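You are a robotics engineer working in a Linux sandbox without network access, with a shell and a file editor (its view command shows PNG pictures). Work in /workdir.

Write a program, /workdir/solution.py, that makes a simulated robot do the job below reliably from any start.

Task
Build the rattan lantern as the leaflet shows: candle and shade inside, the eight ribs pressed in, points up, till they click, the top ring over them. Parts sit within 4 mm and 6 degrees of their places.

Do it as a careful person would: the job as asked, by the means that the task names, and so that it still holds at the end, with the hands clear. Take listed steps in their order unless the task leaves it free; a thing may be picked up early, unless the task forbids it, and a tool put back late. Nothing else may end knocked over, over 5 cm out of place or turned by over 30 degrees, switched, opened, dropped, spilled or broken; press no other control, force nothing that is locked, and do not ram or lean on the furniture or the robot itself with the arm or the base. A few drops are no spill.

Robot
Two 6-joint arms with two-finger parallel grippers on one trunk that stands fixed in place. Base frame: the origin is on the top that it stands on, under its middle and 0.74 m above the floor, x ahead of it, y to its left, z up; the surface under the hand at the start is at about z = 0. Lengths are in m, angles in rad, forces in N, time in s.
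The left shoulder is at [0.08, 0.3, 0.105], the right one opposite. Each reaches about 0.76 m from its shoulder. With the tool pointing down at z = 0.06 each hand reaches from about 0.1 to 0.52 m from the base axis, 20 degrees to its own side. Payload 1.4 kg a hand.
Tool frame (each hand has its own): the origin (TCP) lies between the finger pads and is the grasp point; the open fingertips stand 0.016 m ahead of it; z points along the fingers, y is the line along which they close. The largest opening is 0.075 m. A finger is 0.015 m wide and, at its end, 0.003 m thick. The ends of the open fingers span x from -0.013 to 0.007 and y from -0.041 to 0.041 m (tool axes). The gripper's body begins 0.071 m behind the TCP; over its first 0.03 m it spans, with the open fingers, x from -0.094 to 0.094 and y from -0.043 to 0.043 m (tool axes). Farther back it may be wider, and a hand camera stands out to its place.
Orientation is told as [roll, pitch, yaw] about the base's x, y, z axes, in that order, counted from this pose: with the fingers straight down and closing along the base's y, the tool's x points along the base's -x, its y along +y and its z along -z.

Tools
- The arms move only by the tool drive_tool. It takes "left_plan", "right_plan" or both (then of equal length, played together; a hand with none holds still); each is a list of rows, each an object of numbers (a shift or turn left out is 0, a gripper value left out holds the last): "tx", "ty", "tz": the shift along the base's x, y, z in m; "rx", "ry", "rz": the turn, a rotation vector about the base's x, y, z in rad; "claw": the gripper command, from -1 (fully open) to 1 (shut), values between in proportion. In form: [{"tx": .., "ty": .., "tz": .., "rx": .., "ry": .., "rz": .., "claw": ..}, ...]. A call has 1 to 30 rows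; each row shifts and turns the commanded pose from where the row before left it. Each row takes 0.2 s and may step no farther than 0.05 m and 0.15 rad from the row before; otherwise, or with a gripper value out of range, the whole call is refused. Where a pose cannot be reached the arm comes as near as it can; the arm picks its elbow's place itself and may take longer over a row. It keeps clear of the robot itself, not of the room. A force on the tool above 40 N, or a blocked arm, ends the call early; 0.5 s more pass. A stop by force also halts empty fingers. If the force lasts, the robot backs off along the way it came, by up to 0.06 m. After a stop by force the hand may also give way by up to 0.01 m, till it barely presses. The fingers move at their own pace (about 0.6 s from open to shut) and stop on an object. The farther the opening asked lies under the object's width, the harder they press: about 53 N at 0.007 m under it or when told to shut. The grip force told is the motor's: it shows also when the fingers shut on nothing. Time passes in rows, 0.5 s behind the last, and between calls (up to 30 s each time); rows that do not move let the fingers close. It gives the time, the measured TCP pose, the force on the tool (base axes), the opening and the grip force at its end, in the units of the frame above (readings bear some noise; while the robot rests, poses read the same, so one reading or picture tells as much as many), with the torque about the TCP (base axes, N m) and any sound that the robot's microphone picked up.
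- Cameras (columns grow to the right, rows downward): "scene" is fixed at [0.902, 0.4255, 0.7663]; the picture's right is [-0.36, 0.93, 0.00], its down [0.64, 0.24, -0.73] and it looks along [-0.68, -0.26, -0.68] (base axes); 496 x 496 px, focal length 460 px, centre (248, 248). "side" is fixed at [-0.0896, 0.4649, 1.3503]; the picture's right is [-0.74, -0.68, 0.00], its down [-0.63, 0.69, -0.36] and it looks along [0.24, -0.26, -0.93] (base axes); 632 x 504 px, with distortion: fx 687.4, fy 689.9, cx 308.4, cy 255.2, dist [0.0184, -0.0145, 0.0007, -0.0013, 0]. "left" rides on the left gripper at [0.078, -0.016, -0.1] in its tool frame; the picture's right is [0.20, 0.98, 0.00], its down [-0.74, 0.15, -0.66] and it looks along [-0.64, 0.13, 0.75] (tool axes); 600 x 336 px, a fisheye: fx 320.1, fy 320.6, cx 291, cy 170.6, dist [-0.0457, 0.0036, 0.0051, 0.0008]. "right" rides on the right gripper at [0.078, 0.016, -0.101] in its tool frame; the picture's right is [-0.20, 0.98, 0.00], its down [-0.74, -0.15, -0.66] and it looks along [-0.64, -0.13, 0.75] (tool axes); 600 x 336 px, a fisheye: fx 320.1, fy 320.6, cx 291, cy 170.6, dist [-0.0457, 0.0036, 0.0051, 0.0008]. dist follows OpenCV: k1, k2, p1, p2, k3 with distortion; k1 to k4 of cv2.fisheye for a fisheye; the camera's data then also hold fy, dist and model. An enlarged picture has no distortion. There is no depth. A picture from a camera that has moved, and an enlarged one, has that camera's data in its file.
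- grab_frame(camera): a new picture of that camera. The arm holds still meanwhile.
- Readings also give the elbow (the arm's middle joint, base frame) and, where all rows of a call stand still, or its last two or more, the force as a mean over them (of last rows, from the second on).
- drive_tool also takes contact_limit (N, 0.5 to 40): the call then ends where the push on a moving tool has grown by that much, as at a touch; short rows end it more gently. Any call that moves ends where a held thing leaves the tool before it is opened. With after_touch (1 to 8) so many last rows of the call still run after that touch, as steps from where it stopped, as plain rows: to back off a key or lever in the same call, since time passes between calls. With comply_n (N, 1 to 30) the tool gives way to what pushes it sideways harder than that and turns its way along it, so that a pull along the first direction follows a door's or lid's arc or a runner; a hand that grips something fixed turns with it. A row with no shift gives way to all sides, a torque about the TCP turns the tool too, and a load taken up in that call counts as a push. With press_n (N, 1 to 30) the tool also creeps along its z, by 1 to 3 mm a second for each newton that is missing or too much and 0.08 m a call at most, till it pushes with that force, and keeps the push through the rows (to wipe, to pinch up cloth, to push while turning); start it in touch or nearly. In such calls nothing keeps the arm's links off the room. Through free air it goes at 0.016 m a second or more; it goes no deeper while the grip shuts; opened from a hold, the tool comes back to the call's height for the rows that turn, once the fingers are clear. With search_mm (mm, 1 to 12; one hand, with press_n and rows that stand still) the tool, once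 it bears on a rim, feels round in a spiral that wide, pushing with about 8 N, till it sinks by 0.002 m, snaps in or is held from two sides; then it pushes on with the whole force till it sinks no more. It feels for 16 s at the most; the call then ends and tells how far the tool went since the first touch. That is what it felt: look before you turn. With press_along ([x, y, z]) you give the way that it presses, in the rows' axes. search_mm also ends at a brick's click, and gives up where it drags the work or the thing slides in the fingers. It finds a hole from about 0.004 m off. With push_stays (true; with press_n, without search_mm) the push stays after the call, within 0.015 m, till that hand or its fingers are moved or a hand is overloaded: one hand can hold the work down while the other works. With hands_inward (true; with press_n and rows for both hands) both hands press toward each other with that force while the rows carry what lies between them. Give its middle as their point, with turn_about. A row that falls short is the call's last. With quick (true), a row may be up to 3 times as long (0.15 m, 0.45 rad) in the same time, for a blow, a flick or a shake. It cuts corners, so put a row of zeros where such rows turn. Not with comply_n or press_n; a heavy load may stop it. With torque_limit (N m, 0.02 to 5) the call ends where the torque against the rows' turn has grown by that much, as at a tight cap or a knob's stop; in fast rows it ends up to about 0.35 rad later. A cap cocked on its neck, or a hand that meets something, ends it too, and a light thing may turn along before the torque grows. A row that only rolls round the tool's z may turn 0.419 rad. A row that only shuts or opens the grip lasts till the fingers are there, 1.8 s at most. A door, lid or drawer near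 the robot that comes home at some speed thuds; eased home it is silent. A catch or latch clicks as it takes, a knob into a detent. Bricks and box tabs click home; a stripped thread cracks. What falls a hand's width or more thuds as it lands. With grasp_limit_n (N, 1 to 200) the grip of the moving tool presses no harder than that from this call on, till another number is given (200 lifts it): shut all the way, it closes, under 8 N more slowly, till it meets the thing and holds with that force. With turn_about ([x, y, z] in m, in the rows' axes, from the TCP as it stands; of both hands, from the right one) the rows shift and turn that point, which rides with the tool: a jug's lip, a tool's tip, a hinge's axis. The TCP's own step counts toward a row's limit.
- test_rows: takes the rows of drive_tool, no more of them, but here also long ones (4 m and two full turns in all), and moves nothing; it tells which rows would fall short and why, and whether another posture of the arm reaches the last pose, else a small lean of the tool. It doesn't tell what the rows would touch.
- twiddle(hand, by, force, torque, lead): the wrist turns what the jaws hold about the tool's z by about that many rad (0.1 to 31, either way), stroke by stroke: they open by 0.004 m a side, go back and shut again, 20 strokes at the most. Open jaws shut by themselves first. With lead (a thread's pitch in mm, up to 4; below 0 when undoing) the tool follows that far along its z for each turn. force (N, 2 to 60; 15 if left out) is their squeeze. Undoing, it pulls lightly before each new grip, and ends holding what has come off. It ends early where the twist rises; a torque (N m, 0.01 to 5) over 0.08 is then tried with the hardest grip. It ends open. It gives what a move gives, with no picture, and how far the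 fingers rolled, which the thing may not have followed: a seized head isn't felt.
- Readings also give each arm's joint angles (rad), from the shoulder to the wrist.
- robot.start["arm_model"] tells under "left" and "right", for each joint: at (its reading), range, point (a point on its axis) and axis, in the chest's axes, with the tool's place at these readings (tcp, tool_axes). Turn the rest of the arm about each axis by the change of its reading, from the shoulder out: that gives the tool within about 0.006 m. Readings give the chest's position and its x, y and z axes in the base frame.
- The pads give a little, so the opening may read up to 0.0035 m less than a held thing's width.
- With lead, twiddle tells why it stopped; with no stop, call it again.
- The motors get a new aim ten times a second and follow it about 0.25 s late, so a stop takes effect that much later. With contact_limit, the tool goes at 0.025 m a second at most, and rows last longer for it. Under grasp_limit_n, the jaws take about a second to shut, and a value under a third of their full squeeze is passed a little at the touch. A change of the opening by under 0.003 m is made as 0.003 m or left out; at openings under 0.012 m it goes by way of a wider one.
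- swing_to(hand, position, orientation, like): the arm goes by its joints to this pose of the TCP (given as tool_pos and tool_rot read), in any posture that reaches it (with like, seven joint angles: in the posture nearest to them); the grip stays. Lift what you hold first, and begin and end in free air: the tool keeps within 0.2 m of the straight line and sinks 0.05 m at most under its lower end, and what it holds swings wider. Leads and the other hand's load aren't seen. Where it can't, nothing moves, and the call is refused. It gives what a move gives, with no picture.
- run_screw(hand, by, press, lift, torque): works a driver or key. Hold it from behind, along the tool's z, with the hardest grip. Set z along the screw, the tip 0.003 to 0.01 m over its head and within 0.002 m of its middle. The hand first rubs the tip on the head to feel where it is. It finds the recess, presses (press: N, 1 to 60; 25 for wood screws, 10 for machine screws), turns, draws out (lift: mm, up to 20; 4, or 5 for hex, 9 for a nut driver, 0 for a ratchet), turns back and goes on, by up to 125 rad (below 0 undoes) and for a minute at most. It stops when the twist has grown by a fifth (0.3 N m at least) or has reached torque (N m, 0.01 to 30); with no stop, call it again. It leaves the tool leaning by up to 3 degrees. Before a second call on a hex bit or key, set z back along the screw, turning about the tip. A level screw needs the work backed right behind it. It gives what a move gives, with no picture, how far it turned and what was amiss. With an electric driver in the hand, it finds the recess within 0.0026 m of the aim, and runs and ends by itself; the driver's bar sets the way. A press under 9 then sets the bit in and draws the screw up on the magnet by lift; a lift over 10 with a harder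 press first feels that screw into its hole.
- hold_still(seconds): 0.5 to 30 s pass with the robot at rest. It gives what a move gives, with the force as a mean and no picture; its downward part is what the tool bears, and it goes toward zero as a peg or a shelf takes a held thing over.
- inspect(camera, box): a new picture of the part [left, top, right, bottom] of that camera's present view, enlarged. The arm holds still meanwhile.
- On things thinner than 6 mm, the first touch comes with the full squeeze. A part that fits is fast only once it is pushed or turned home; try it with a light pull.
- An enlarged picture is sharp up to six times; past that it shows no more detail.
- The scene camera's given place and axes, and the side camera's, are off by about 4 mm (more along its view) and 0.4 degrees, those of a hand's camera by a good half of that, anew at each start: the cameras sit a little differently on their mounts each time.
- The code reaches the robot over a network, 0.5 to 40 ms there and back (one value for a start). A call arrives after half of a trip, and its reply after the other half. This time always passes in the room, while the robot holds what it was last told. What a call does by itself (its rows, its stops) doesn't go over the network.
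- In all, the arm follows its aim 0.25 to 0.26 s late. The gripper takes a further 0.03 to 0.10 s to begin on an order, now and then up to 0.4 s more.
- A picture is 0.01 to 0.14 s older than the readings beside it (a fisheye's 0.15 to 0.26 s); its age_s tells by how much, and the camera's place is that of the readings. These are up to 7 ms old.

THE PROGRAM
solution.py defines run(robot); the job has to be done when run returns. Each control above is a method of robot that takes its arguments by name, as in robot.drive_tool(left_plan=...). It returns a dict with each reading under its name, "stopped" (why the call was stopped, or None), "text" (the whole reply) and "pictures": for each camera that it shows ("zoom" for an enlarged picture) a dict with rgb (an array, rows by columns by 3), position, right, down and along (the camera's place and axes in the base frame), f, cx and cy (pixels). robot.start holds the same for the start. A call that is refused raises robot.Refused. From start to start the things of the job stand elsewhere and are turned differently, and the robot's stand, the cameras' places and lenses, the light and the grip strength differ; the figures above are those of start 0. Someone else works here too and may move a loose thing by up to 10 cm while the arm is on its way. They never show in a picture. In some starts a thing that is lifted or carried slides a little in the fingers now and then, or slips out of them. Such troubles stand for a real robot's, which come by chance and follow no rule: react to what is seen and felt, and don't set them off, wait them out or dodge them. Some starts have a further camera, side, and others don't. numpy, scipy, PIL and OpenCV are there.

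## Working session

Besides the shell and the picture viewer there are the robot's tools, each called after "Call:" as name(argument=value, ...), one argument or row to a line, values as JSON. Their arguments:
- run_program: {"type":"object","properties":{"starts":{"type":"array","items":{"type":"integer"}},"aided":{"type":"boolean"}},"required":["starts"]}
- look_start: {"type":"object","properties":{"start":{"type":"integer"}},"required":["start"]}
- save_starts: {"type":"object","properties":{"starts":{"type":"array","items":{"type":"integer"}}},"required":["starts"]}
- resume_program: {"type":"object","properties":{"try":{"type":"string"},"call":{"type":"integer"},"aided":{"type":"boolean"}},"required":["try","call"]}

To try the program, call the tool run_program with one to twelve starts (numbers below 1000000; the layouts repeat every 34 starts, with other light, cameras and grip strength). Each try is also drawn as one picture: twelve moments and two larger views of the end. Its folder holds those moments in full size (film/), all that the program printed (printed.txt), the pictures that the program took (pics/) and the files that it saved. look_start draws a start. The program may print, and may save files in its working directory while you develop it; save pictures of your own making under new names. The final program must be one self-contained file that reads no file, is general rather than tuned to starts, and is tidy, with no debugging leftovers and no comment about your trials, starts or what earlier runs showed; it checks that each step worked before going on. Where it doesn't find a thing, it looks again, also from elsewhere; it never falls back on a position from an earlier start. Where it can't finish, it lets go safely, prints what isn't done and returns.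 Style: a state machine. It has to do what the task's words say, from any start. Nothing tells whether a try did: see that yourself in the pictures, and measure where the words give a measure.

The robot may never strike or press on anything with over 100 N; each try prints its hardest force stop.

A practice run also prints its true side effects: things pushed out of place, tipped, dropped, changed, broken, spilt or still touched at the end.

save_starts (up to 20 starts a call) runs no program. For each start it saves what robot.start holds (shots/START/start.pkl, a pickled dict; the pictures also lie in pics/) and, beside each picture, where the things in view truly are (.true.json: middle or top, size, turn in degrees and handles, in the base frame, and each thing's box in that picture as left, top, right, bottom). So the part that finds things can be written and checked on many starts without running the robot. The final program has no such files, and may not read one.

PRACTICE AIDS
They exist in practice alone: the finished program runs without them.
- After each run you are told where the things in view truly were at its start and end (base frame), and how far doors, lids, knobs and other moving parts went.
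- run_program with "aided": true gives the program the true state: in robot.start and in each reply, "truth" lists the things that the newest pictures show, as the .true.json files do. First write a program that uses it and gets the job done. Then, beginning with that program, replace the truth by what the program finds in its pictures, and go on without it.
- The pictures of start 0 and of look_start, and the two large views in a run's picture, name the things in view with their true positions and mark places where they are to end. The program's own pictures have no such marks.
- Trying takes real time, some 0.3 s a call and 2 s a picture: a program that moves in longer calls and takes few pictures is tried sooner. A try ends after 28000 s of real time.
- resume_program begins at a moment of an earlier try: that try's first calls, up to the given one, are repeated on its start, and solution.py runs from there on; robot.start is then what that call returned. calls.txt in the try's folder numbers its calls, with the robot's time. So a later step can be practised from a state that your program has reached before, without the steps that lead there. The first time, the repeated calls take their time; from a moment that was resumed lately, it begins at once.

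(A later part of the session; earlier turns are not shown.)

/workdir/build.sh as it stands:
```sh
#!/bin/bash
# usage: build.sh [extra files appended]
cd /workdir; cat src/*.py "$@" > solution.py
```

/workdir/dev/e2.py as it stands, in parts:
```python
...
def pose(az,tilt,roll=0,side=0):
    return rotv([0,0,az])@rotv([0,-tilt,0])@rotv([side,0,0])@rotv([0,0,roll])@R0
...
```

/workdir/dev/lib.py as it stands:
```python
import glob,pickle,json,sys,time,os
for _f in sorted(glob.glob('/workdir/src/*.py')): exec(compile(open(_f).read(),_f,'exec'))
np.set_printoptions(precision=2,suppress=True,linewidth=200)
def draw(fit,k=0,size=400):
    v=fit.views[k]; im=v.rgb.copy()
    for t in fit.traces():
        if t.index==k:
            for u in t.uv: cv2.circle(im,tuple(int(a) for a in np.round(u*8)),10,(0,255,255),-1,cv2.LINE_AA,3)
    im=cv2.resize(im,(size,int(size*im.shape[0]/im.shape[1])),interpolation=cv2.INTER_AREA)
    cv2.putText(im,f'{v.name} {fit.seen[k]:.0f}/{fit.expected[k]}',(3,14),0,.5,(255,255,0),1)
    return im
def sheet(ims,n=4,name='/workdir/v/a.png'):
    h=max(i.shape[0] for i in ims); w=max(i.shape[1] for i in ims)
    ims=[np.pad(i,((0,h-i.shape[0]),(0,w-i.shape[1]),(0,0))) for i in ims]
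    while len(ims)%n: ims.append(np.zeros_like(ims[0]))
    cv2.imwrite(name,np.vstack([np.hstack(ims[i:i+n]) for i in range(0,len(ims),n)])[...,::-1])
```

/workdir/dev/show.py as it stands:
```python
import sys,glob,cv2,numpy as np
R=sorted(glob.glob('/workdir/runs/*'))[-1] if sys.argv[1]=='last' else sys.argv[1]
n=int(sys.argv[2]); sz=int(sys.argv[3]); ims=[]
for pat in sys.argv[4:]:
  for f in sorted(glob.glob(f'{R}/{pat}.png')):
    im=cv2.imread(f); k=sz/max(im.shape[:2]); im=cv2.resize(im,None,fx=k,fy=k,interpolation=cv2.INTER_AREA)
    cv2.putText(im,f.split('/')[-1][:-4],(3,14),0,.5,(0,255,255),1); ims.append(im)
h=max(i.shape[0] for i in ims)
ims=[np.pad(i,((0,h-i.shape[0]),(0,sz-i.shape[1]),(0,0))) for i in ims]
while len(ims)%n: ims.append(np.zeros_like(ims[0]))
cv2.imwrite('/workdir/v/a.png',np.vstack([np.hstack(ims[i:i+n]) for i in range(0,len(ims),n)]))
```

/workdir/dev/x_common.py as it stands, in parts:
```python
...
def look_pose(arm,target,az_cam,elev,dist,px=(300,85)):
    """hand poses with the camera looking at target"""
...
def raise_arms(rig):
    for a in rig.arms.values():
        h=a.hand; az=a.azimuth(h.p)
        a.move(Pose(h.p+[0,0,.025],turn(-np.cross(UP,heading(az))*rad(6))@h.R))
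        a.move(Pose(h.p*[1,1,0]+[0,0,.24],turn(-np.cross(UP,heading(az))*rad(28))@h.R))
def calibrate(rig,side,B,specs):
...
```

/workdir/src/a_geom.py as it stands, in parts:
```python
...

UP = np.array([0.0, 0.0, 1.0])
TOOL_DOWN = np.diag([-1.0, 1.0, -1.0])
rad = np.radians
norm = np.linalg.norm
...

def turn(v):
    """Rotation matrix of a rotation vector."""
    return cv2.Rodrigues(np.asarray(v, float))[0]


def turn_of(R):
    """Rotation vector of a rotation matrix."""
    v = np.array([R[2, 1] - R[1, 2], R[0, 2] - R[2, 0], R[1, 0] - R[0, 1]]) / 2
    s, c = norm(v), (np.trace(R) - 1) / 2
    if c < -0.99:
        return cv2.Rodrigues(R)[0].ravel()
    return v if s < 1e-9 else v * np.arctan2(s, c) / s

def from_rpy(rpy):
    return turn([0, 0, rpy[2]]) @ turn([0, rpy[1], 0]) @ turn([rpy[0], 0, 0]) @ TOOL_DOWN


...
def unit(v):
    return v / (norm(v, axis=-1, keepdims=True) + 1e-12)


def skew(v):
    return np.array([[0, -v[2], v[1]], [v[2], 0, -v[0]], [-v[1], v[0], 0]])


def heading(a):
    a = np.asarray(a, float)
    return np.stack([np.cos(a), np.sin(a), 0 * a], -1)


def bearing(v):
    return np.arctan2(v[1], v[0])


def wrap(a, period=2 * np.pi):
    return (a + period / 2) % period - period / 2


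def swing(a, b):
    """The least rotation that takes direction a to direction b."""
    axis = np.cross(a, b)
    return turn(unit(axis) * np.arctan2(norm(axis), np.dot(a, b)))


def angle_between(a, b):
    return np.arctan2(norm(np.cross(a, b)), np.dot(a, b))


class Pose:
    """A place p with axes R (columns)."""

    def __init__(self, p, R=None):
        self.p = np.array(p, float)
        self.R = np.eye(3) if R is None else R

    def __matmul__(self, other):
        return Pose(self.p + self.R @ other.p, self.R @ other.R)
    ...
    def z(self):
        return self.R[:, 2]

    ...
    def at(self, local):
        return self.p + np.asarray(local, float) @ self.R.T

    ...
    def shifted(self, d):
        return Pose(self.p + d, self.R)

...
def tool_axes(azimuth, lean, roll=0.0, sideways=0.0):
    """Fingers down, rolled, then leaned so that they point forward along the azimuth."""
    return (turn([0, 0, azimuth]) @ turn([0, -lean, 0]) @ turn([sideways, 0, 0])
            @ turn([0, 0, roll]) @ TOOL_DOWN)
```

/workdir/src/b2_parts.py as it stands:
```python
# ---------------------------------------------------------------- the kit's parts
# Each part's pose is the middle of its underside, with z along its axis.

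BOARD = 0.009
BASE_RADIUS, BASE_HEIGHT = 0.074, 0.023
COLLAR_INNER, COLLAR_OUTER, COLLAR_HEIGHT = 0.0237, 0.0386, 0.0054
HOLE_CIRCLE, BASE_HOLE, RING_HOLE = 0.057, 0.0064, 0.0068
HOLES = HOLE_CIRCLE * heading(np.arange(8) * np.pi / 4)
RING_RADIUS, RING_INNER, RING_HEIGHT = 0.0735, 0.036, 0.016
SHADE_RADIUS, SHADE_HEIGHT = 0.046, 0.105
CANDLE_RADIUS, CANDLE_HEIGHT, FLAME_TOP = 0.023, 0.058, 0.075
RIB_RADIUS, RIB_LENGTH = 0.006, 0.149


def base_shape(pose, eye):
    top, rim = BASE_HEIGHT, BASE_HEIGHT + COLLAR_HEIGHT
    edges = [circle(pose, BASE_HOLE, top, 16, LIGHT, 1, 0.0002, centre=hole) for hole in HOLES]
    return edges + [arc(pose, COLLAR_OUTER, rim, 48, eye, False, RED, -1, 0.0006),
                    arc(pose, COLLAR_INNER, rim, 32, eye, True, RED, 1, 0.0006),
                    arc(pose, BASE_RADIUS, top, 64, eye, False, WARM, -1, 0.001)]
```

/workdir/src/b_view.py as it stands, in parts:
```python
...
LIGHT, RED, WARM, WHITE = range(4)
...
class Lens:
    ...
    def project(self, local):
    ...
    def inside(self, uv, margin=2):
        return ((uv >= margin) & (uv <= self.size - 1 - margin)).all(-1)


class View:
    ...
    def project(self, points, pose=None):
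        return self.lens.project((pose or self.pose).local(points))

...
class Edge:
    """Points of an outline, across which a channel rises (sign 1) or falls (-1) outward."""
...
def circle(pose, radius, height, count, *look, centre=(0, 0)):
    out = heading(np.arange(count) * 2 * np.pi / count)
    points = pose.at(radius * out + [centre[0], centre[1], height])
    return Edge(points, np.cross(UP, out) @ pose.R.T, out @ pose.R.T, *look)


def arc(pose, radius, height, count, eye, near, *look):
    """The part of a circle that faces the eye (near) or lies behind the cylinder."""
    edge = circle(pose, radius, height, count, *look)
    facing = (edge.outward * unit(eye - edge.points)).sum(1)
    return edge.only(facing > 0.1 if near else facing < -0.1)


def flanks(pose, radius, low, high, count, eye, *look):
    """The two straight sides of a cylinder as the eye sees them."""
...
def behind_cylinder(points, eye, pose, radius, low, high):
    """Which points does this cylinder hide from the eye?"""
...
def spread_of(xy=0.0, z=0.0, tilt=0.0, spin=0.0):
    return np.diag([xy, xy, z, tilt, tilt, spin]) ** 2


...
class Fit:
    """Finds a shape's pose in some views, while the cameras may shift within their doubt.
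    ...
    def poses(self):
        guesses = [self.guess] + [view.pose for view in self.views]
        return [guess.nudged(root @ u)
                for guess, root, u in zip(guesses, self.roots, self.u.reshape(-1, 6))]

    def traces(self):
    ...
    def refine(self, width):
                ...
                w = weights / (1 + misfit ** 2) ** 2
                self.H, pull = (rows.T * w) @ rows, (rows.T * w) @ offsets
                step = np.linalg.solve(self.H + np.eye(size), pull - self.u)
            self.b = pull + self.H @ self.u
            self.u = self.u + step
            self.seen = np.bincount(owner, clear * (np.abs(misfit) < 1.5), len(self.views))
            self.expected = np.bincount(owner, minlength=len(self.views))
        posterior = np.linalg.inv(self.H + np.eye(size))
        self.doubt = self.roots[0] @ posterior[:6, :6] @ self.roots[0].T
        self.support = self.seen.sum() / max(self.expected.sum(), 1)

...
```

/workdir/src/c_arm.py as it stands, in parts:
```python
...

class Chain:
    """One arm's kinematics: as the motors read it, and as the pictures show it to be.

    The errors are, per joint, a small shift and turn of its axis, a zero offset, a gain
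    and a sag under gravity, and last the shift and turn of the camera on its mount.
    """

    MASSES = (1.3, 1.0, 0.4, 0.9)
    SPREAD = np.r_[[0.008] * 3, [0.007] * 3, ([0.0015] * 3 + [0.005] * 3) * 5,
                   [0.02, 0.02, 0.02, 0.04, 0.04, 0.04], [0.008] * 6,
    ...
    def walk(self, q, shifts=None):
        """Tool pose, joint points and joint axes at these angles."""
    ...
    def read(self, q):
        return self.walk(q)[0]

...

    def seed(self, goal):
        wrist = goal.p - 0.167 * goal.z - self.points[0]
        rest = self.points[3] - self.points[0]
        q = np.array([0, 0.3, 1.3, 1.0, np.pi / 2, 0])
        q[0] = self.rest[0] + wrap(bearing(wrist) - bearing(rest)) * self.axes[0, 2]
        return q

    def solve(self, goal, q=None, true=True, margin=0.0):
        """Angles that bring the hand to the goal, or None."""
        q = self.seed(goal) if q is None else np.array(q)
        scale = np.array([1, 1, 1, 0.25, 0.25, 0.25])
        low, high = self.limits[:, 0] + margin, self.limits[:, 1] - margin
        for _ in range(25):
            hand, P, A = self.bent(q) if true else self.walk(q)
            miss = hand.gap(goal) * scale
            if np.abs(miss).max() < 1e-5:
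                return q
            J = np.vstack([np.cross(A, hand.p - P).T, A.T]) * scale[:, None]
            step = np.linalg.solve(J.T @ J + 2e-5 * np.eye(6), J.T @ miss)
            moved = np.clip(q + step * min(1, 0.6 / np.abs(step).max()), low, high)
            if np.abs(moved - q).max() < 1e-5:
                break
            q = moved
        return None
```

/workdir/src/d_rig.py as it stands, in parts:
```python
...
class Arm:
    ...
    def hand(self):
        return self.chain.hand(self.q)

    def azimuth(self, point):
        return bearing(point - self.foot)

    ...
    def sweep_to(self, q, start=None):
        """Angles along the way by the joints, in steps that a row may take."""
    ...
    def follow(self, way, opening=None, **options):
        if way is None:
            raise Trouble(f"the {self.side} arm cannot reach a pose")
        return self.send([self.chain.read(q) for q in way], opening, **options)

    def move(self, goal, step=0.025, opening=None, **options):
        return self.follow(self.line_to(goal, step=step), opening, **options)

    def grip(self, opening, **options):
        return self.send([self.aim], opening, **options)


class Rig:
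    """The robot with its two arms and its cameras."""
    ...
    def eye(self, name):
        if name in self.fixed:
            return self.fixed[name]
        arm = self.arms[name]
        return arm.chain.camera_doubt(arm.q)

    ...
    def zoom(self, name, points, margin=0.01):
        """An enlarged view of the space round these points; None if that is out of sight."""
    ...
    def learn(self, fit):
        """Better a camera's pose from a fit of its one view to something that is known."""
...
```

```bash
cd /workdir && python3 dev/show.py last 3 500 'p2' 'p3' 'p4' 'p5' 'p7' 'p8' && cut -c1-170 runs/005_start17/printed.txt | head -60
```

```text
zero 0.9 [0.3983, -0.2977, 0.1308] [0.003, -0.001, -0.002] [0.005, 0.435, 0.0, 1.271, 1.435, 1.567, 0.005] [0.4, -0.4, 0.1] None
zero 1.6 [0.3983, -0.2977, 0.1308] [0.003, -0.001, -0.002] [0.005, 0.435, 0.0, 1.271, 1.435, 1.567, 0.005] [0.4, -0.2, 0.5] None
t: 2.7
left_tool_pos: [0.3965, 0.2978, 0.132]
left_tool_rot: [-0.002, 0.005, 0.002]
left_force: [0.2, -0.5, 1.3]
left_torque: [0.04, -0.02, -0.02]
left_grip_width: 0.0751
left_grip_force: 0.1
left_joint angles: [0.003, 0.435, 0.0, 1.267, 1.445, 1.569, 0.007]
left_elbow: [0.191, 0.2989, 0.3449]
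right_tool_pos: [0.36, -0.2993, 0.2392]
right_tool_rot: [0.002, -0.522, -0.002]
right_force: [1.2, 0.1, 2.4]
right_torque: [0.02, 0.02, 0.05]
right_grip_width: 0.0751
right_grip_force: 0.1
right_joint angles: [0.002, -0.12, 0.0, 1.513, 1.229, 1.571, 0.003]
right_elbow: [0.0482, -0.3001, 0.3669]
chest position: [-0.0, 0.0001, 0.1049]
chest axes: [[1.0, -0.0001, 0.0], [0.0001, 1.0, 0.0], [0.0, 0.0, 1.0]]
zero 3.5 [0.3601, -0.2998, 0.2396] [0.002, -0.522, -0.003] [0.0, -0.122, 0.0, 1.513, 1.229, 1.571, 0.003] [-0.2, -0.1, -0.2] None
zero 4.2 [0.3601, -0.2998, 0.2396] [0.002, -0.522, -0.003] [0.0, -0.122, 0.0, 1.513, 1.229, 1.571, 0.003] [-0.4, -0.5, -0.1] None
tx1 5.0 [0.3604, -0.2998, 0.2393] [0.002, -0.522, -0.003] [0.0, -0.12, 0.0, 1.513, 1.227, 1.571, 0.003] [-1.1, -0.5, -1.1] None
tx1 5.7 [0.3609, -0.2997, 0.2389] [0.002, -0.522, -0.002] [0.0, -0.119, 0.0, 1.513, 1.225, 1.571, 0.003] [0.1, -0.1, -0.8] None
tx1 6.4 [0.3622, -0.2995, 0.2393] [0.002, -0.524, -0.002] [0.002, -0.115, 0.0, 1.51, 1.223, 1.571, 0.003] [0.2, -1.0, -0.2] None
tx1 7.2 [0.3629, -0.2996, 0.239] [0.002, -0.522, -0.002] [0.002, -0.112, 0.0, 1.506, 1.225, 1.571, 0.003] [-0.7, -0.1, -0.8] None
tx1 7.9 [0.3634, -0.2993, 0.2388] [0.002, -0.522, -0.002] [0.002, -0.11, 0.0, 1.506, 1.223, 1.571, 0.003] [-0.8, 0.2, -0.6] None
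tx1 8.6 [0.3659, -0.3, 0.2395] [0.002, -0.526, -0.002] [0.0, -0.103, 0.0, 1.497, 1.222, 1.571, 0.002] [-0.9, -0.1, -0.5] None
tx1 9.4 [0.3664, -0.2992, 0.2396] [0.002, -0.523, 0.0] [0.002, -0.099, 0.0, 1.496, 1.222, 1.571, 0.002] [-0.2, 0.1, -0.2] None
tx1 10.1 [0.368, -0.3, 0.2394] [0.002, -0.524, -0.004] [0.0, -0.094, 0.0, 1.491, 1.222, 1.571, 0.002] [-1.1, 0.2, -1.1] None
tx-1 10.8 [0.3678, -0.2997, 0.2394] [0.002, -0.524, -0.002] [0.002, -0.094, 0.0, 1.491, 1.222, 1.571, 0.002] [0.1, -0.5, 0.2] None
tx-1 11.6 [0.3665, -0.2992, 0.2395] [0.002, -0.524, 0.0] [0.003, -0.099, 0.0, 1.496, 1.222, 1.571, 0.002] [-0.1, 0.4, 0.2] None
tx-1 12.3 [0.366, -0.2994, 0.2393] [0.002, -0.524, -0.002] [0.002, -0.101, 0.0, 1.497, 1.222, 1.571, 0.002] [1.3, -0.1, 1.0] None
tx-1 13.1 [0.3647, -0.2995, 0.2404] [0.002, -0.526, -0.002] [0.002, -0.106, 0.0, 1.497, 1.225, 1.571, 0.003] [1.3, 0.4, 0.6] None
tx-1 13.8 [0.3635, -0.2995, 0.2408] [0.002, -0.527, -0.002] [0.002, -0.112, 0.0, 1.501, 1.225, 1.571, 0.003] [1.1, 0.6, 0.8] None
tx-1 14.5 [0.3623, -0.2995, 0.2409] [0.002, -0.527, -0.002] [0.002, -0.115, 0.0, 1.504, 1.227, 1.571, 0.003] [-0.1, 0.7, 0.5] None
tx-1 15.3 [0.3623, -0.2995, 0.2409] [0.002, -0.527, -0.002] [0.002, -0.115, 0.0, 1.504, 1.227, 1.571, 0.003] [0.4, 0.3, 0.3] None
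tx-1 16.0 [0.3606, -0.2993, 0.24] [0.002, -0.524, -0.002] [0.002, -0.12, 0.0, 1.511, 1.227, 1.571, 0.003] [1.0, -0.6, 0.7] None
tx-1 16.8 [0.3591, -0.2994, 0.24] [0.002, -0.525, -0.002] [0.002, -0.127, 0.0, 1.517, 1.227, 1.571, 0.003] [0.6, 0.1, 2.0] None
tx-1 17.5 [0.3585, -0.2987, 0.24] [0.0, -0.525, 0.0] [0.003, -0.129, 0.0, 1.518, 1.227, 1.573, 0.003] [1.0, -0.3, 0.0] None
tx-1 18.2 [0.3585, -0.2989, 0.2401] [0.002, -0.525, 0.0] [0.003, -0.129, 0.0, 1.518, 1.227, 1.573, 0.003] [0.3, 0.3, 0.7] None
tx-1 19.0 [0.3573, -0.2997, 0.2402] [0.002, -0.527, -0.002] [0.0, -0.134, 0.0, 1.524, 1.227, 1.571, 0.002] [1.0, -0.4, 0.8] None
tx1 19.7 [0.3573, -0.2997, 0.2402] [0.0, -0.527, -0.002] [0.0, -0.134, 0.0, 1.524, 1.227, 1.573, 0.003] [0.9, 0.9, 0.0] None
tx1 20.4 [0.3573, -0.3005, 0.2395] [0.0, -0.524, -0.004] [-0.002, -0.133, 0.0, 1.524, 1.227, 1.571, 0.002] [-0.5, -0.6, 1.0] None
tx1 21.2 [0.3591, -0.3002, 0.2404] [0.0, -0.525, -0.003] [-0.002, -0.127, 0.0, 1.515, 1.227, 1.571, 0.002] [-1.7, 0.8, -1.5] None
tx1 21.9 [0.36, -0.3003, 0.2394] [0.0, -0.524, -0.004] [-0.002, -0.124, 0.0, 1.515, 1.225, 1.571, 0.002] [-0.7, 0.2, 0.2] None
ty1 22.7 [0.3599, -0.2988, 0.2394] [0.0, -0.524, 0.0] [0.005, -0.124, 0.0, 1.515, 1.225, 1.573, 0.003] [0.4, 0.9, -0.3] None
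ty1 23.4 [0.3599, -0.2986, 0.2402] [0.0, -0.525, 0.0] [0.005, -0.124, 0.0, 1.513, 1.227, 1.573, 0.003] [-0.4, -0.5, -1.0] None
ty1 24.1 [0.3604, -0.2968, 0.2401] [0.0, -0.525, 0.002] [0.012, -0.122, 0.0, 1.511, 1.227, 1.576, 0.009] [-0.9, -0.9, -0.7] None
ty1 24.9 [0.36, -0.296, 0.2403] [0.0, -0.525, 0.002] [0.014, -0.122, 0.0, 1.511, 1.227, 1.576, 0.01] [0.1, -0.7, -0.6] None
ty1 25.6 [0.3607, -0.2955, 0.2403] [0.0, -0.525, 0.002] [0.017, -0.12, 0.0, 1.51, 1.227, 1.578, 0.014] [1.5, 0.3, -0.1] None
ty1 26.4 [0.3607, -0.2945, 0.2402] [0.0, -0.525, 0.002] [0.021, -0.12, 0.0, 1.51, 1.227, 1.581, 0.017] [0.4, 0.4, 0.9] None
ty1 27.1 [0.3606, -0.2933, 0.2402] [0.0, -0.525, 0.002] [0.024, -0.12, 0.0, 1.51, 1.227, 1.583, 0.021] [0.4, -0.1, 1.4] None
ty1 27.8 [0.3605, -0.2926, 0.2404] [0.0, -0.525, 0.002] [0.028, -0.12, 0.0, 1.51, 1.227, 1.585, 0.024] [-0.1, -0.7, 1.0] None
ty-1 28.6 [0.3605, -0.2926, 0.2404] [0.0, -0.525, 0.002] [0.028, -0.12, 0.0, 1.51, 1.227, 1.585, 0.024] [1.1, -0.4, 0.9] None
ty-1 29.3 [0.3601, -0.2937, 0.2404] [0.0, -0.525, -0.002] [0.024, -0.122, 0.0, 1.511, 1.227, 1.583, 0.023] [1.9, 0.6, 0.2] None
ty-1 30.0 [0.3602, -0.295, 0.2402] [-0.002, -0.525, -0.003] [0.021, -0.122, 0.0, 1.511, 1.227, 1.583, 0.021] [-0.5, 0.2, -0.5] None
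ty-1 30.8 [0.3601, -0.296, 0.2406] [-0.002, -0.525, -0.003] [0.017, -0.124, 0.0, 1.511, 1.227, 1.583, 0.019] [0.3, 0.1, 0.4] None
ty-1 31.5 [0.3601, -0.2974, 0.2399] [-0.002, -0.524, -0.003] [0.012, -0.122, 0.0, 1.513, 1.227, 1.581, 0.014] [-1.2, -0.1, -1.1] None
```

View /workdir/v/a.png

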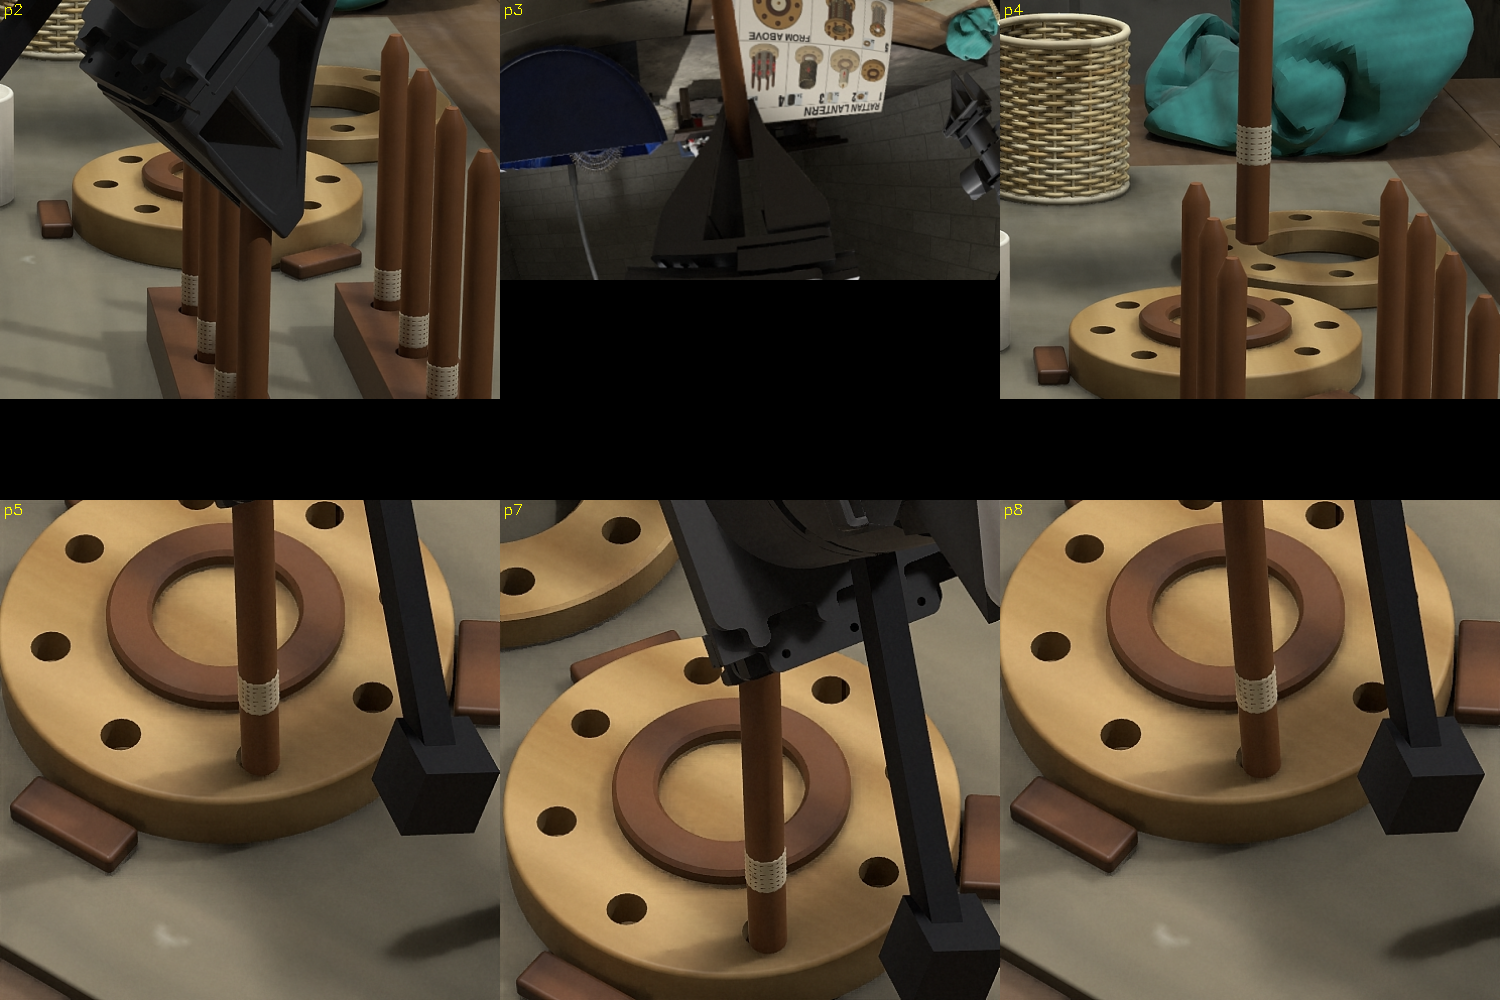

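```bash
cd /workdir && cat >> src/b2_parts.py <<'EOF'


def level_arc(pose, radius, height, eye, upward, channel, sign, slack=0.0003):
    """The near half of a circle round a rod, as an edge that is crossed along the rod."""
    edge = arc(pose, radius, height, 20, eye, True, channel, sign, slack)
    return Edge(edge.points, edge.along, upward * pose.z, channel, sign, slack)


def rib_shape(pose, eye):
    low, high = RIB_BAND
    edges = flanks(pose, RIB_RADIUS, 0.002, low - 0.002, 10, eye, RED, -1, 0.0002)
    edges += flanks(pose, RIB_RADIUS, high + 0.003, 0.09, 10, eye, RED, -1, 0.0003)
    edges += flanks(pose, RIB_RADIUS, 0.093, RIB_SHOULDER, 10, eye, RED, -1, 0.0003)
    return edges + [level_arc(pose, RIB_RADIUS, low, eye, 1, RED, -1),
                    level_arc(pose, RIB_RADIUS, high, eye, 1, RED, 1),
                    level_arc(pose, RIB_RADIUS - 0.0003, 0.0, eye, 1, RED, 1, 0.0005)]
EOF
sed -i 's/^RIB_RADIUS, RIB_LENGTH = 0.006, 0.149/RIB_RADIUS, RIB_LENGTH, RIB_SHOULDER, RIB_BAND = 0.006, 0.149, 0.138, (0.031, 0.043)/' src/b2_parts.py
python3 - <<'EOF'
import re
p='/workdir/src/b_view.py'; s=open(p).read()
s=s.replace("""        self.doubt = self.roots[0] @ posterior[:6, :6] @ self.roots[0].T
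""","""        self.doubt, *self.eye_doubts = [root @ posterior[k:k + 6, k:k + 6] @ root.T
                                        for k, root in zip(range(0, size, 6), self.roots)]
""")
open(p,'w').write(s)
EOF
mkdir -p state && cat >> dev/x_common.py <<'EOF'
class Counting:
    def __init__(s,robot,n=0): s.r=robot; s.n=n; s.start=robot.start; s.Refused=robot.Refused
    def __getattr__(s,k):
        f=getattr(s.r,k)
        def g(**kw): s.n+=1; return f(**kw)
        return g
def keep(obj,rig,name):
    r=rig.robot; rig.robot=None
    pickle.dump((obj,r.n),open(name+'.pkl','wb')); rig.robot=r; print('KEPT',name,'call',r.n)
def mm(x): return np.round(np.asarray(x)*1e3,1).tolist()
def draw(fit,k=0):
    v=fit.views[k]; im=v.rgb.copy()
    for t in fit.traces():
        if t.index==k:
            for u in t.uv: cv2.circle(im,tuple(int(a) for a in np.round(u*8)),10,(0,255,255),-1,cv2.LINE_AA,3)
    return im
def anchored(rig,name,B,pts,margin,hidden):
    v=rig.zoom(name,pts,margin)
    if v is None: return None
    F=Fit([v],base_shape,B,np.zeros((6,6)),hidden)
    if F.support<.45: print('weak',name,F.support); return None
    v.pose=F.poses()[1]; v.doubt=F.eye_doubts[0]+spread_of(.00005,.00005,.0001,.0001); v.base=draw(F)
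    return v
def see_rib(rig,B,hole,guess,doubt,tag,names=('left','scene','side')):
    hid=lambda p,e: behind_cylinder(p,e,guess,.009,0,.15)
    vs=[anchored(rig,n,B,[hole,hole+[0,0,.05],(hole+B.p+[0,0,.023])/2],.035,hid) for n in names]
    vs=[v for v in vs if v is not None]
    hid2=lambda p,e: p[:,2]<hole[2]-.0005
    F=Fit(vs,rib_shape,guess,doubt,hid2)
    for k,v in enumerate(vs):
        im=draw(F,k); m=(v.base!=v.rgb).any(2); im[m]=v.base[m]; cv2.imwrite(f'{tag}_{v.name}.png',im[...,::-1])
    print(tag,'foot-hole',mm(F.pose.p-hole),'axis',np.round(np.degrees(F.pose.z[:2]),1),'sd',mm(np.sqrt(np.diag(F.doubt))[:5]),'seen',np.round(F.seen/np.maximum(F.expected,1),2))
    return F
EOF
cat > dev/e4.py <<'EOF'
def run(robot):
    robot=Counting(robot)
    rig=Rig(robot); B=Pose([.32,.15,BOARD]); a=rig.arms['right']; l=rig.arms['left']
    raise_arms(rig)
    for n in rig.fixed:
        F=Fit([rig.zoom(n,B.at(HOLES+[0,0,.023]),.03)],base_shape,B,np.zeros((6,6))); print(n,F.support); rig.learn(F)
    calibrate(rig,'right',B,[(30,60,.3),(-30,60,.3),(0,65,.27),(0,55,.26),(15,45,.25),(-15,45,.25)])
    calibrate(rig,'left',B,[(0,60,.27),(30,60,.27),(-30,60,.27),(0,75,.27),(30,45,.25),(-30,45,.25)])
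    top=np.array([.285,-.205,.140]); R=tool_axes(a.azimuth(top),rad(45))
    g=Pose(top,R)
    q=a.chain.solve(g.shifted([0,0,.1]-.05*g.z)); a.follow(a.sweep_to(q))
    a.move(g.shifted(-.05*g.z),opening=.03)
    a.move(g,step=.01); a.grip(0)
    a.move(g.shifted([0,0,.04]),step=.01); a.move(g.shifted([0,0,.17]))
    hole=B.at(HOLES[5])+[0,0,.023]; H=Pose(hole+[0,0,.131+.008],tool_axes(a.azimuth(hole),rad(45)))
    a.move(H.shifted([0,0,.14])); a.move(H)
    for az,el,d in[(140,40,.25),(130,45,.26),(120,50,.27)]:
        q=look_pose(l,hole+[0,0,.02],rad(az),rad(el),d)
        if q is not None: print('obs',az,el,d); l.follow(l.sweep_to(q)+[q]); break
    keep((rig,B,hole),rig,'hover')
    guess=Pose(a.hand.p-[0,0,.131])
    F=see_rib(rig,B,hole,guess,spread_of(.004,.003,.03),'m0')
    print('guess',mm(guess.p-hole))
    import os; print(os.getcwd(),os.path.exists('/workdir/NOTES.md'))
EOF
./build.sh dev/x_common.py dev/e4.py
```

```text
(no output)
```

Call:
run_program(
  starts=[17],
)

```text
start 17: the program crashed; ended at 34 s after 20 calls; force stops 0; side effects: ln rib3 is still touched; picture: runs/008_start17/film.png
truly, at the start (base frame, m): battery candle middle [0.196, 0.197, 0.047], turned -23.0 degrees; woven shade middle [0.267, 0.508, 0.062], turned -45.0 degrees; top ring middle [0.402, 0.314, 0.017], turned 92.0 degrees; cane rib middle [0.285, -0.04, 0.084], turned -90.0 degrees; cane rib middle [0.285, -0.095, 0.084], turned -90.0 degrees; cane rib middle [0.285, -0.15, 0.084], turned -90.0 degrees; cane rib middle [0.285, -0.205, 0.084], turned -90.0 degrees; cane rib middle [0.37, -0.04, 0.084], turned -90.0 degrees; cane rib middle [0.37, -0.095, 0.084], turned -90.0 degrees; cane rib middle [0.37, -0.15, 0.084], turned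 -90.0 degrees; cane rib middle [0.37, -0.205, 0.084], turned -90.0 degrees; lantern base middle [0.32, 0.15, 0.024], turned -90.0 degrees; lantern work board middle [0.34, 0.15, 0.018], turned -90.0 degrees; leaflet middle [0.607, 0.096, 0.133], turned -93.0 degrees; teal work t-shirt middle [0.466, 0.698, 0.046], its own corners (two of the hem, then the upper outer ends) [[0.509, 0.797, 0.002], [0.49, 0.765, 0.002], [0.426, 0.795, 0.031], [0.44, 0.794, 0.004]], the middle of its top edge [0.445, 0.64, 0.079], 12% lying open
truly, at the end (base frame, m): battery candle middle [0.196, 0.197, 0.047], turned -23.0 degrees; woven shade middle [0.267, 0.508, 0.062], turned -45.0 degrees; top ring middle [0.402, 0.314, 0.017], turned 92.0 degrees; cane rib middle [0.285, -0.04, 0.084], turned -90.0 degrees; cane rib middle [0.285, -0.095, 0.084], turned -90.0 degrees; cane rib middle [0.285, -0.15, 0.084], turned -90.0 degrees; cane rib middle [0.28, 0.109, 0.109], turned -51.0 degrees; cane rib middle [0.37, -0.04, 0.084], turned -90.0 degrees; cane rib middle [0.37, -0.095, 0.084], turned -90.0 degrees; cane rib middle [0.37, -0.15, 0.084], turned -90.0 degrees; cane rib middle [0.37, -0.205, 0.084], turned -90.0 degrees; lantern base middle [0.32, 0.15, 0.024], turned -90.0 degrees; lantern work board middle [0.34, 0.15, 0.018], turned -90.0 degrees; leaflet middle [0.607, 0.096, 0.133], turned -93.0 degrees
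scene 0.9025641025641026
side 0.6375228079977588
right 30 60 0.3 0.94 0.7
right -30 60 0.3 0.89 1.2
no pose 0 65 0.27
no pose 0 55 0.26
no pose 15 45 0.25
no pose -15 45 0.25
no pose 0 60 0.27
no pose 30 60 0.27
no pose -30 60 0.27
no pose 0 75 0.27
no pose 30 45 0.25
no pose -30 45 0.25
Traceback (most recent call last):
  File "solution.py", line 774, in run
    keep((rig,B,hole),rig,'hover')
    ~~~~^^^^^^^^^^^^^^^^^^^^^^^^^^
  File "solution.py", line 730, in keep
    pickle.dump((obj,r.n),open(name+'.pkl','wb')); rig.robot=r; print('KEPT',name,'call',r.n)
    ~~~~~~~~~~~^^^^^^^^^^^^^^^^^^^^^^^^^^^^^^^^^^
_pickle.PicklingError: Can't pickle <class '<run_path>.Rig'>: import of module '<run_path>' failed
```

```bash
cd /workdir && python3 - <<'EOF'
exec(open('dev/lib.py').read())
np.set_printoptions(precision=4)
for n in (17,12):
    s=pickle.load(open(f'shots/{n}/start.pkl','rb'))
    print(s['arm_model']['right'], s['chest position'], s['right_joint angles'], s['right_tool_pos'], s['right_tool_rot'])
for n in (17,12,19,28):
  s=pickle.load(open(f'shots/{n}/start.pkl','rb'))
  for side in ('left','right'):
    c=Chain(s,side); t,P,A=c.walk(np.array([0,0,0,0,np.pi/2,0]))
    print(n,side,'P',(P-[0,.3*(1 if side=='left' else -1),0]).round(4).tolist(),'tcp',t.p,'z',t.z)
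    if n==17: print(A.round(3).tolist(), t.R.round(3).tolist(), c.given_mount.p)
EOF
```

```text
{'at': [0.00436, 0.43389, 0.0, 1.2713, 1.43466, 1.56783, 0.00559], 'range': [[-2.58309, 3.01942], [-1.53589, 2.05949], [0.0, 0.0], [0.03491, 3.05433], [-1.53589, 1.53589], [0.03491, 3.10669], [-2.05949, 2.05949]], 'point': [[0.06, -0.3, -0.0409], [0.08, -0.2999, 0.0], [0.08, -0.2999, 0.0], [0.191, -0.2994, 0.2396], [0.4418, -0.2983, 0.2662], [0.4814, -0.2982, 0.1923], [0.442, -0.2983, 0.1569]], 'axis': [[0.0, 0.0, 1.0], [-0.0043, 1.0, 0.0], [0.0, 0.0, 0.0], [-0.0043, 1.0, 0.0], [-0.0043, 1.0, 0.0], [-1.0, -0.0043, -0.0017], [0.0017, 0.003, -1.0]], 'slides': [False, False, False, False, False, False, False], 'tcp': [0.3982, -0.2978, 0.0258], 'tool_axes': [[-1.0, 0.0013, -0.0017], [0.0013, 1.0, 0.003], [0.0017, 0.003, -1.0]]} [-0.0, 0.0001, 0.1049] [0.003, 0.435, 0.0, 1.271, 1.435, 1.567, 0.005] [0.3983, -0.2978, 0.1307] [0.003, -0.001, -0.002]
{'at': [-1.02957, 0.02059, 0.0, 1.78216, 1.33779, 1.57027, -1.02748], 'range': [[-2.58309, 3.01942], [-1.53589, 2.05949], [0.0, 0.0], [0.03491, 3.05433], [-1.53589, 1.53589], [0.03491, 3.10669], [-2.05949, 2.05949]], 'point': [[0.06, -0.3, -0.0409], [0.0703, -0.3171, 0.0], [0.0703, -0.3171, 0.0], [0.0731, -0.3218, 0.264], [0.2031, -0.538, 0.2661], [0.2234, -0.5719, 0.1921], [0.2031, -0.5381, 0.1568]], 'axis': [[0.0, 0.0, 1.0], [0.8571, 0.5152, 0.0], [0.0, 0.0, 0.0], [0.8571, 0.5152, 0.0], [0.8571, 0.5152, 0.0], [-0.5152, 0.8571, -0.001], [0.0009, -0.0006, -1.0]], 'slides': [False, False, False, False, False, False, False], 'tcp': [0.1592, -0.538, 0.0257], 'tool_axes': [[-1.0, 0.0021, -0.0009], [0.0021, 1.0, -0.0006], [0.0009, -0.0006, -1.0]]} [-0.0, -0.0, 0.105] [-1.03, 0.021, 0.0, 1.782, 1.339, 1.571, -1.028] [0.1593, -0.5383, 0.1309]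 [0.0, -0.002, -0.002]
17 left P [[0.06, 0.0001, 0.064], [0.08, 0.0001, 0.1049], [0.08, 0.0001, 0.3689], [0.0199, 0.0001, 0.614], [-0.0196, 0.0001, 0.688], [0.0199, 0.0001, 0.7233]] tcp [0.064  0.3001 0.8543] z [-0.0001  0.      1.    ]
[[0.0, 0.0, -1.0], [0.0, 1.0, 0.0], [0.0, 1.0, -0.0], [0.0, 1.0, -0.0], [-1.0, 0.0, -0.0], [0.0, -0.0, -1.0]] [[1.0, 0.0, -0.0], [-0.0, 1.0, 0.0], [0.0, -0.0, 1.0]] [ 0.0778 -0.017  -0.1011]
17 right P [[0.06, 0.0001, 0.064], [0.08, 0.0001, 0.1049], [0.08, 0.0001, 0.369], [0.02, 0.0002, 0.6139], [-0.0194, 0.0001, 0.6879], [0.02, 0.0001, 0.7232]] tcp [ 0.064  -0.2999  0.8543] z [0. 0. 1.]
[[0.0, 0.0, 1.0], [0.0, 1.0, 0.0], [0.0, 1.0, -0.0], [0.0, 1.0, -0.0], [1.0, -0.0, -0.0], [0.0, 0.0, 1.0]] [[1.0, 0.0, 0.0], [-0.0, 1.0, 0.0], [-0.0, -0.0, 1.0]] [ 0.0784  0.0154 -0.1012]
12 left P [[0.06, 0.0, 0.0641], [0.08, -0.0, 0.105], [0.08, -0.0, 0.3691], [0.0201, -0.0, 0.614], [-0.0195, -0.0, 0.688], [0.0201, -0.0, 0.7233]] tcp [0.064  0.2999 0.8543] z [ 0.0001 -0.      1.    ]
12 right P [[0.06, 0.0, 0.0641], [0.08, 0.0, 0.105], [0.08, -0.0, 0.3691], [0.02, 0.0, 0.6141], [-0.0195, -0.0, 0.6881], [0.02, -0.0, 0.7234]] tcp [ 0.064  -0.3     0.8544] z [ 0.0001 -0.0001  1.    ]
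19 left P [[0.06, -0.0002, 0.0644], [0.08, -0.0002, 0.1053], [0.08, -0.0002, 0.3693], [0.0199, -0.0002, 0.6143], [-0.0195, -0.0002, 0.6883], [0.02, -0.0002, 0.7236]] tcp [0.064  0.2998 0.8546] z [-0.0001  0.      1.    ]
19 right P [[0.06, -0.0002, 0.0644], [0.08, -0.0002, 0.1053], [0.0799, -0.0002, 0.3694], [0.02, -0.0002, 0.6143], [-0.0196, -0.0002, 0.6883], [0.02, -0.0002, 0.7236]] tcp [ 0.064  -0.3002  0.8546] z [-0.0001 -0.0001  1.    ]
28 left P [[0.0599, 0.0001, 0.0641], [0.0799, 0.0001, 0.105], [0.0799, 0.0001, 0.369], [0.0198, 0.0001, 0.614], [-0.0196, 0.0001, 0.6881], [0.0199, 0.0002, 0.7233]] tcp [0.0639 0.3001 0.8543] z [0. 0. 1.]
28 right P [[0.0599, 0.0001, 0.0641], [0.0799, 0.0001, 0.105], [0.0799, 0.0001, 0.369], [0.0199, 0.0001, 0.614], [-0.0195, 0.0001, 0.6879], [0.0199, 0.0001, 0.7233]] tcp [ 0.0639 -0.2999  0.8542] z [0. 0. 1.]
```

```bash
cd /workdir && python3 - <<'EOF'
p='src/a_geom.py'; s=open(p).read()
s=s.replace('''def turn(v):
    """Rotation matrix of a rotation vector."""
    return cv2.Rodrigues(np.asarray(v, float))[0]
''','''def turn(v):
    """Rotation matrix of a rotation vector, or of each in an array."""
    v = np.asarray(v, float)
    if v.ndim == 1:
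        return cv2.Rodrigues(v)[0]
    angle, K = norm(v, axis=-1)[..., None, None], skew(unit(v))
    return np.eye(3) + np.sin(angle) * K + (1 - np.cos(angle)) * K @ K


def about(axis, angle):
    return turn(np.asarray(angle, float)[..., None] * axis)
''')
s=s.replace('''    return turn([0, 0, rpy[2]]) @ turn([0, rpy[1], 0]) @ turn([rpy[0], 0, 0]) @ TOOL_DOWN''','''    return about(UP, rpy[2]) @ about(LEFT, rpy[1]) @ about(AHEAD, rpy[0]) @ TOOL_DOWN''')
s=s.replace("UP = np.array([0.0, 0.0, 1.0])","AHEAD, LEFT, UP = np.eye(3)")
s=s.replace('''    return np.array([[0, -v[2], v[1]], [v[2], 0, -v[0]], [-v[1], v[0], 0]])''','''    return (v @ CROSSING).reshape(v.shape + (3,))''')
s=s.replace("rad = np.radians","CROSSING = -np.cross(np.eye(3)[:, None], np.eye(3)).reshape(3, 9)\nrad = np.radians")
s=s.replace("np.arctan2(v[1], v[0])","np.arctan2(v[..., 1], v[..., 0])")
s=s.replace('''    axis = np.cross(a, b)
    return turn(unit(axis) * np.arctan2(norm(axis), np.dot(a, b)))
''','''    return about(unit(np.cross(a, b + 1e-9)), angle_between(a, b))
''')
s=s.replace("np.arctan2(norm(np.cross(a, b)), np.dot(a, b))","np.arctan2(norm(np.cross(a, b), axis=-1), (a * b).sum(-1))")
i=s.index('class Pose:')
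s=s[:i]+'''def grid(*ranges):
    """Every combination of these values, as flat arrays."""
    return [a.ravel() for a in np.meshgrid(*ranges, indexing="ij")]


class Pose:
    """A place p with axes R (columns), or an array of such."""

    def __init__(self, p, R=np.eye(3)):
        self.p, self.R = np.array(p, float), R
        if self.p.shape[:-1] != R.shape[:-2]:
            shape = np.broadcast_shapes(self.p.shape[:-1], R.shape[:-2])
            self.p, self.R = np.broadcast_to(p, shape + (3,)), np.broadcast_to(R, shape + (3, 3))

    def __matmul__(self, other):
        return Pose(self.p + (self.R @ other.p[..., None])[..., 0], self.R @ other.R)

    def __getitem__(self, index):
        return Pose(self.p[index], self.R[index])

    @property
    def inverse(self):
        return Pose(-(self.p[..., None, :] @ self.R)[..., 0, :], self.R.swapaxes(-1, -2))

    @property
    def z(self):
        return self.R[..., 2]

    @property
    def tilt(self):
        return angle_between(self.z, UP)

    def at(self, local):
        local = np.asarray(local, float)
        return (self.p if local.ndim == 1 else self.p[..., None, :]) + local @ self.R.swapaxes(-1, -2)

    def local(self, points):
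        return (np.asarray(points, float) - self.p) @ self.R

    def shifted(self, d):
        return Pose(self.p + d, self.R)

    def nudged(self, x):
        return Pose(self.p + x[..., :3], turn(x[..., 3:]) @ self.R)

    def gap(self, other):
        """The shift and turn that take this pose to the other."""
        return np.concatenate([other.p - self.p, turn_of(other.R @ self.R.T)])


def tool_axes(azimuth, lean, roll=0.0, sideways=0.0):
    """Fingers down, rolled, then leaned so that they point forward along the azimuth."""
    return (about(UP, azimuth) @ about(-LEFT, lean) @ about(AHEAD, sideways) @ about(UP, roll)
            @ TOOL_DOWN)


'''
open(p,'w').write(s)

p='src/c_arm.py'; s=open(p).read()
s=s.replace('''class Chain:
''','''class Linkage:
    """An arm's plain geometry, for many poses at once: a turntable, three hinges in a plane,
    a wrist that swings out of that plane, and a roll."""

    STRAIGHT = np.array([0, 0, 0, 0, np.pi / 2, 0])

    def __init__(self, chain):
        tool, P, A = chain.walk(self.STRAIGHT)
        self.limits = chain.limits
        self.signs = np.sign(A[range(6), [2, 1, 1, 1, 0, 2]])
        self.foot = P[0] * [1, 1, 0]
        wrist = np.array([P[5, 0], P[5, 1], P[4, 2]])
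        self.tool = Pose(tool.p - wrist)
        links = np.diff([self.foot, P[1], P[2], P[3], wrist], axis=0)
        self.links = links[:, 2] + 1j * links[:, 0]

    def forward(self, q):
        """The hand's pose, and the places of shoulder, elbow, forearm's end and wrist."""
        a = (q - self.STRAIGHT) * self.signs
        pitch = np.cumsum(a[..., :4] * [0, 1, 1, 1], -1)
        plane = np.cumsum(self.links * np.exp(1j * pitch), -1)[..., None]
        joints = self.foot + plane.real * UP + plane.imag * heading(a[..., :1])
        R = (about(UP, a[..., 0]) @ about(LEFT, pitch[..., 3]) @ about(AHEAD, a[..., 4])
             @ about(UP, a[..., 5]))
        return Pose(joints[..., 3, :], R) @ self.tool, joints

    def inverse(self, hand):
        """The angles for a hand's pose, and the room that is left to the joints' ends."""
        wrist = (hand @ self.tool.inverse).p - self.foot
        azimuth = bearing(wrist)
        R = about(-UP, azimuth) @ hand.R
        pitch = np.arctan2(R[..., 0, 2], R[..., 2, 2])
        post, upper, fore, last = self.links
        span = wrist[..., 2] + 1j * norm(wrist[..., :2], axis=-1) - post - last * np.exp(1j * pitch)
        cosine = (abs(span) ** 2 - abs(upper) ** 2 - abs(fore) ** 2) / (2 * abs(upper * fore))
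        bend = np.arccos(np.clip(cosine, -1, 1))
        elbow = bend - np.angle(fore / upper)
        shoulder = np.angle(span / (upper + fore * np.exp(1j * elbow)))
        a = [azimuth, shoulder, elbow, wrap(pitch - shoulder - elbow),
             -np.arcsin(np.clip(R[..., 1, 2], -1, 1)), np.arctan2(R[..., 1, 0], R[..., 1, 1])]
        q = self.STRAIGHT + np.stack(a, -1) * self.signs
        room = np.minimum(q - self.limits[:, 0], self.limits[:, 1] - q).min(-1)
        return q, np.minimum(room, bend - 0.35)


class Chain:
''')
i=s.index('    def seed(self, goal):'); j=s.index('    def solve(')
s=s[:i]+s[j:]
s=s.replace("def solve(self, goal, q=None, true=True, margin=0.0):","def solve(self, goal, q, true=True, margin=0.0):").replace('''"""Angles that bring the hand to the goal, or None."""
        q = self.seed(goal) if q is None else np.array(q)
''','''"""Angles near q that bring the hand to the goal, or None."""
''')
open(p,'w').write(s)
EOF
python3 - <<'EOF'
exec(open('/workdir/dev/lib.py').read())
np.set_printoptions(precision=4)
s=pickle.load(open('/workdir/shots/17/start.pkl','rb'))
print(skew(np.array([1.,2,3])))
for side in ('left','right'):
    c=Chain(s,side); L=Linkage(c)
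    rng=np.random.default_rng(0); Q=rng.uniform([-1.2,-.5,.8,-1,.5,-2],[1.2,1.2,2.2,1.5,2.6,2],(2000,6))
    t=time.time(); H,J=L.forward(Q); q,room=L.inverse(H); print(time.time()-t, np.median(np.abs(q-Q).max(1)), (np.abs(q-Q).max(1)>1e-3).mean(), max(np.abs(c.read(Q[i]).gap(H[i])).max() for i in range(50)))
    print(L.inverse(H[0]),Q[0])
EOF
```

```text
[[ 0. -3.  2.]
 [ 3.  0. -1.]
 [-2.  1.  0.]]
0.003714323043823242 1.4574452755766742e-12 0.006 8.202024703287173e-05
(array([ 0.3287, -0.0414,  0.8574, -0.9587,  2.2079,  1.651 ]), np.float64(0.2670075664482878)) [ 0.3287 -0.0414  0.8574 -0.9587  2.2079  1.651 ]
0.004750967025756836 1.457833853635293e-12 0.006 9.061777329879668e-05
(array([ 0.3287, -0.0414,  0.8574, -0.9587,  2.2079,  1.651 ]), np.float64(0.26735478153761083)) [ 0.3287 -0.0414  0.8574 -0.9587  2.2079  1.651 ]
```

```bash
cd /workdir && cat > dev/e5.py <<'EOF'
def run(robot):
    rig=Rig(robot); B=Pose([.32,.15,BOARD]); a=rig.arms['right']; L=Linkage(a.chain)
    raise_arms(rig)
    for n in rig.fixed:
        F=Fit([rig.zoom(n,B.at(HOLES+[0,0,.023]),.03)],base_shape,B,np.zeros((6,6))); print(n,F.support,rig.fixed[n][0].p); rig.learn(F)
    rng=np.random.default_rng(0); Q=rng.uniform([-1,-.5,.8,-1.3,.3,-1.9],[1,1.2,2.2,1.4,2.8,1.9],(200000,6))
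    H,J=L.forward(Q)
    ok=(H.p[:,2]>.27)&(H.p[:,2]<.36)&(H.p[:,0]<.42)&(H.p[:,0]>.25)&(H.p[:,1]<0)&(J[:,3,2]>.3)
    mid=H.at([-.02,0,-.08])
    for k,(ax,op) in enumerate([((0,1,0),.075),((1,0,0),.075),((1,0,0),.012),((0,0,1),.012),((-1,0,0),.012)]):
        best=None
        for n in rig.fixed:
            eye=rig.fixed[n][0]; c=(unit(eye.p-mid)*(H.R@np.array(ax,float))).sum(1)
            if k==0: c=abs(c)
            c=np.where(ok&rig.lenses[n].inside(rig.lenses[n].project(eye.local(mid)),70),c,-2); i=c.argmax()
            if best is None or c[i]>best[0]: best=(c[i],n,i)
        c,n,i=best; print(k,n,c)
        if c<.8: continue
        a.follow(a.sweep_to(Q[i])+[Q[i]]*3,opening=op)
        v=rig.zoom(n,[mid[i]],.15); h=a.hand
        u,w={0:(0,2),1:(1,2),2:(1,2),3:(0,1),4:(1,2)}[k]
        g=np.zeros((640,560,3)); g[...,u]=(np.arange(560)[None]-280)*.0005; g[...,w]=(np.arange(640)[:,None]-(560 if w==2 else 320))*.0005
        if k==3: g[...,2]=-.07
        im=cv2.remap(v.rgb,v.project(h.at(g.reshape(-1,3))).reshape(640,560,2).astype(np.float32),None,cv2.INTER_LINEAR)
        im=(255*(im/255.)**.5).astype(np.uint8)
        for x in range(0,560,40): im[::4,x]=(255,255,0) if x!=280 else (255,0,0); cv2.putText(im,str((x-280)//2),(x,10),0,.35,(0,255,0))
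        for y in range(0,640,40): o=(560 if w==2 else 320); im[y,::4]=(255,255,0) if y!=o else (255,0,0); cv2.putText(im,str((y-o)//2),(0,y),0,.35,(0,255,0))
        cv2.imwrite(f'g{k}.png',im[...,::-1]); print(h.local(v.pose.p))
EOF
./build.sh dev/x_common.py dev/e5.py
```

```text
(no output)
```

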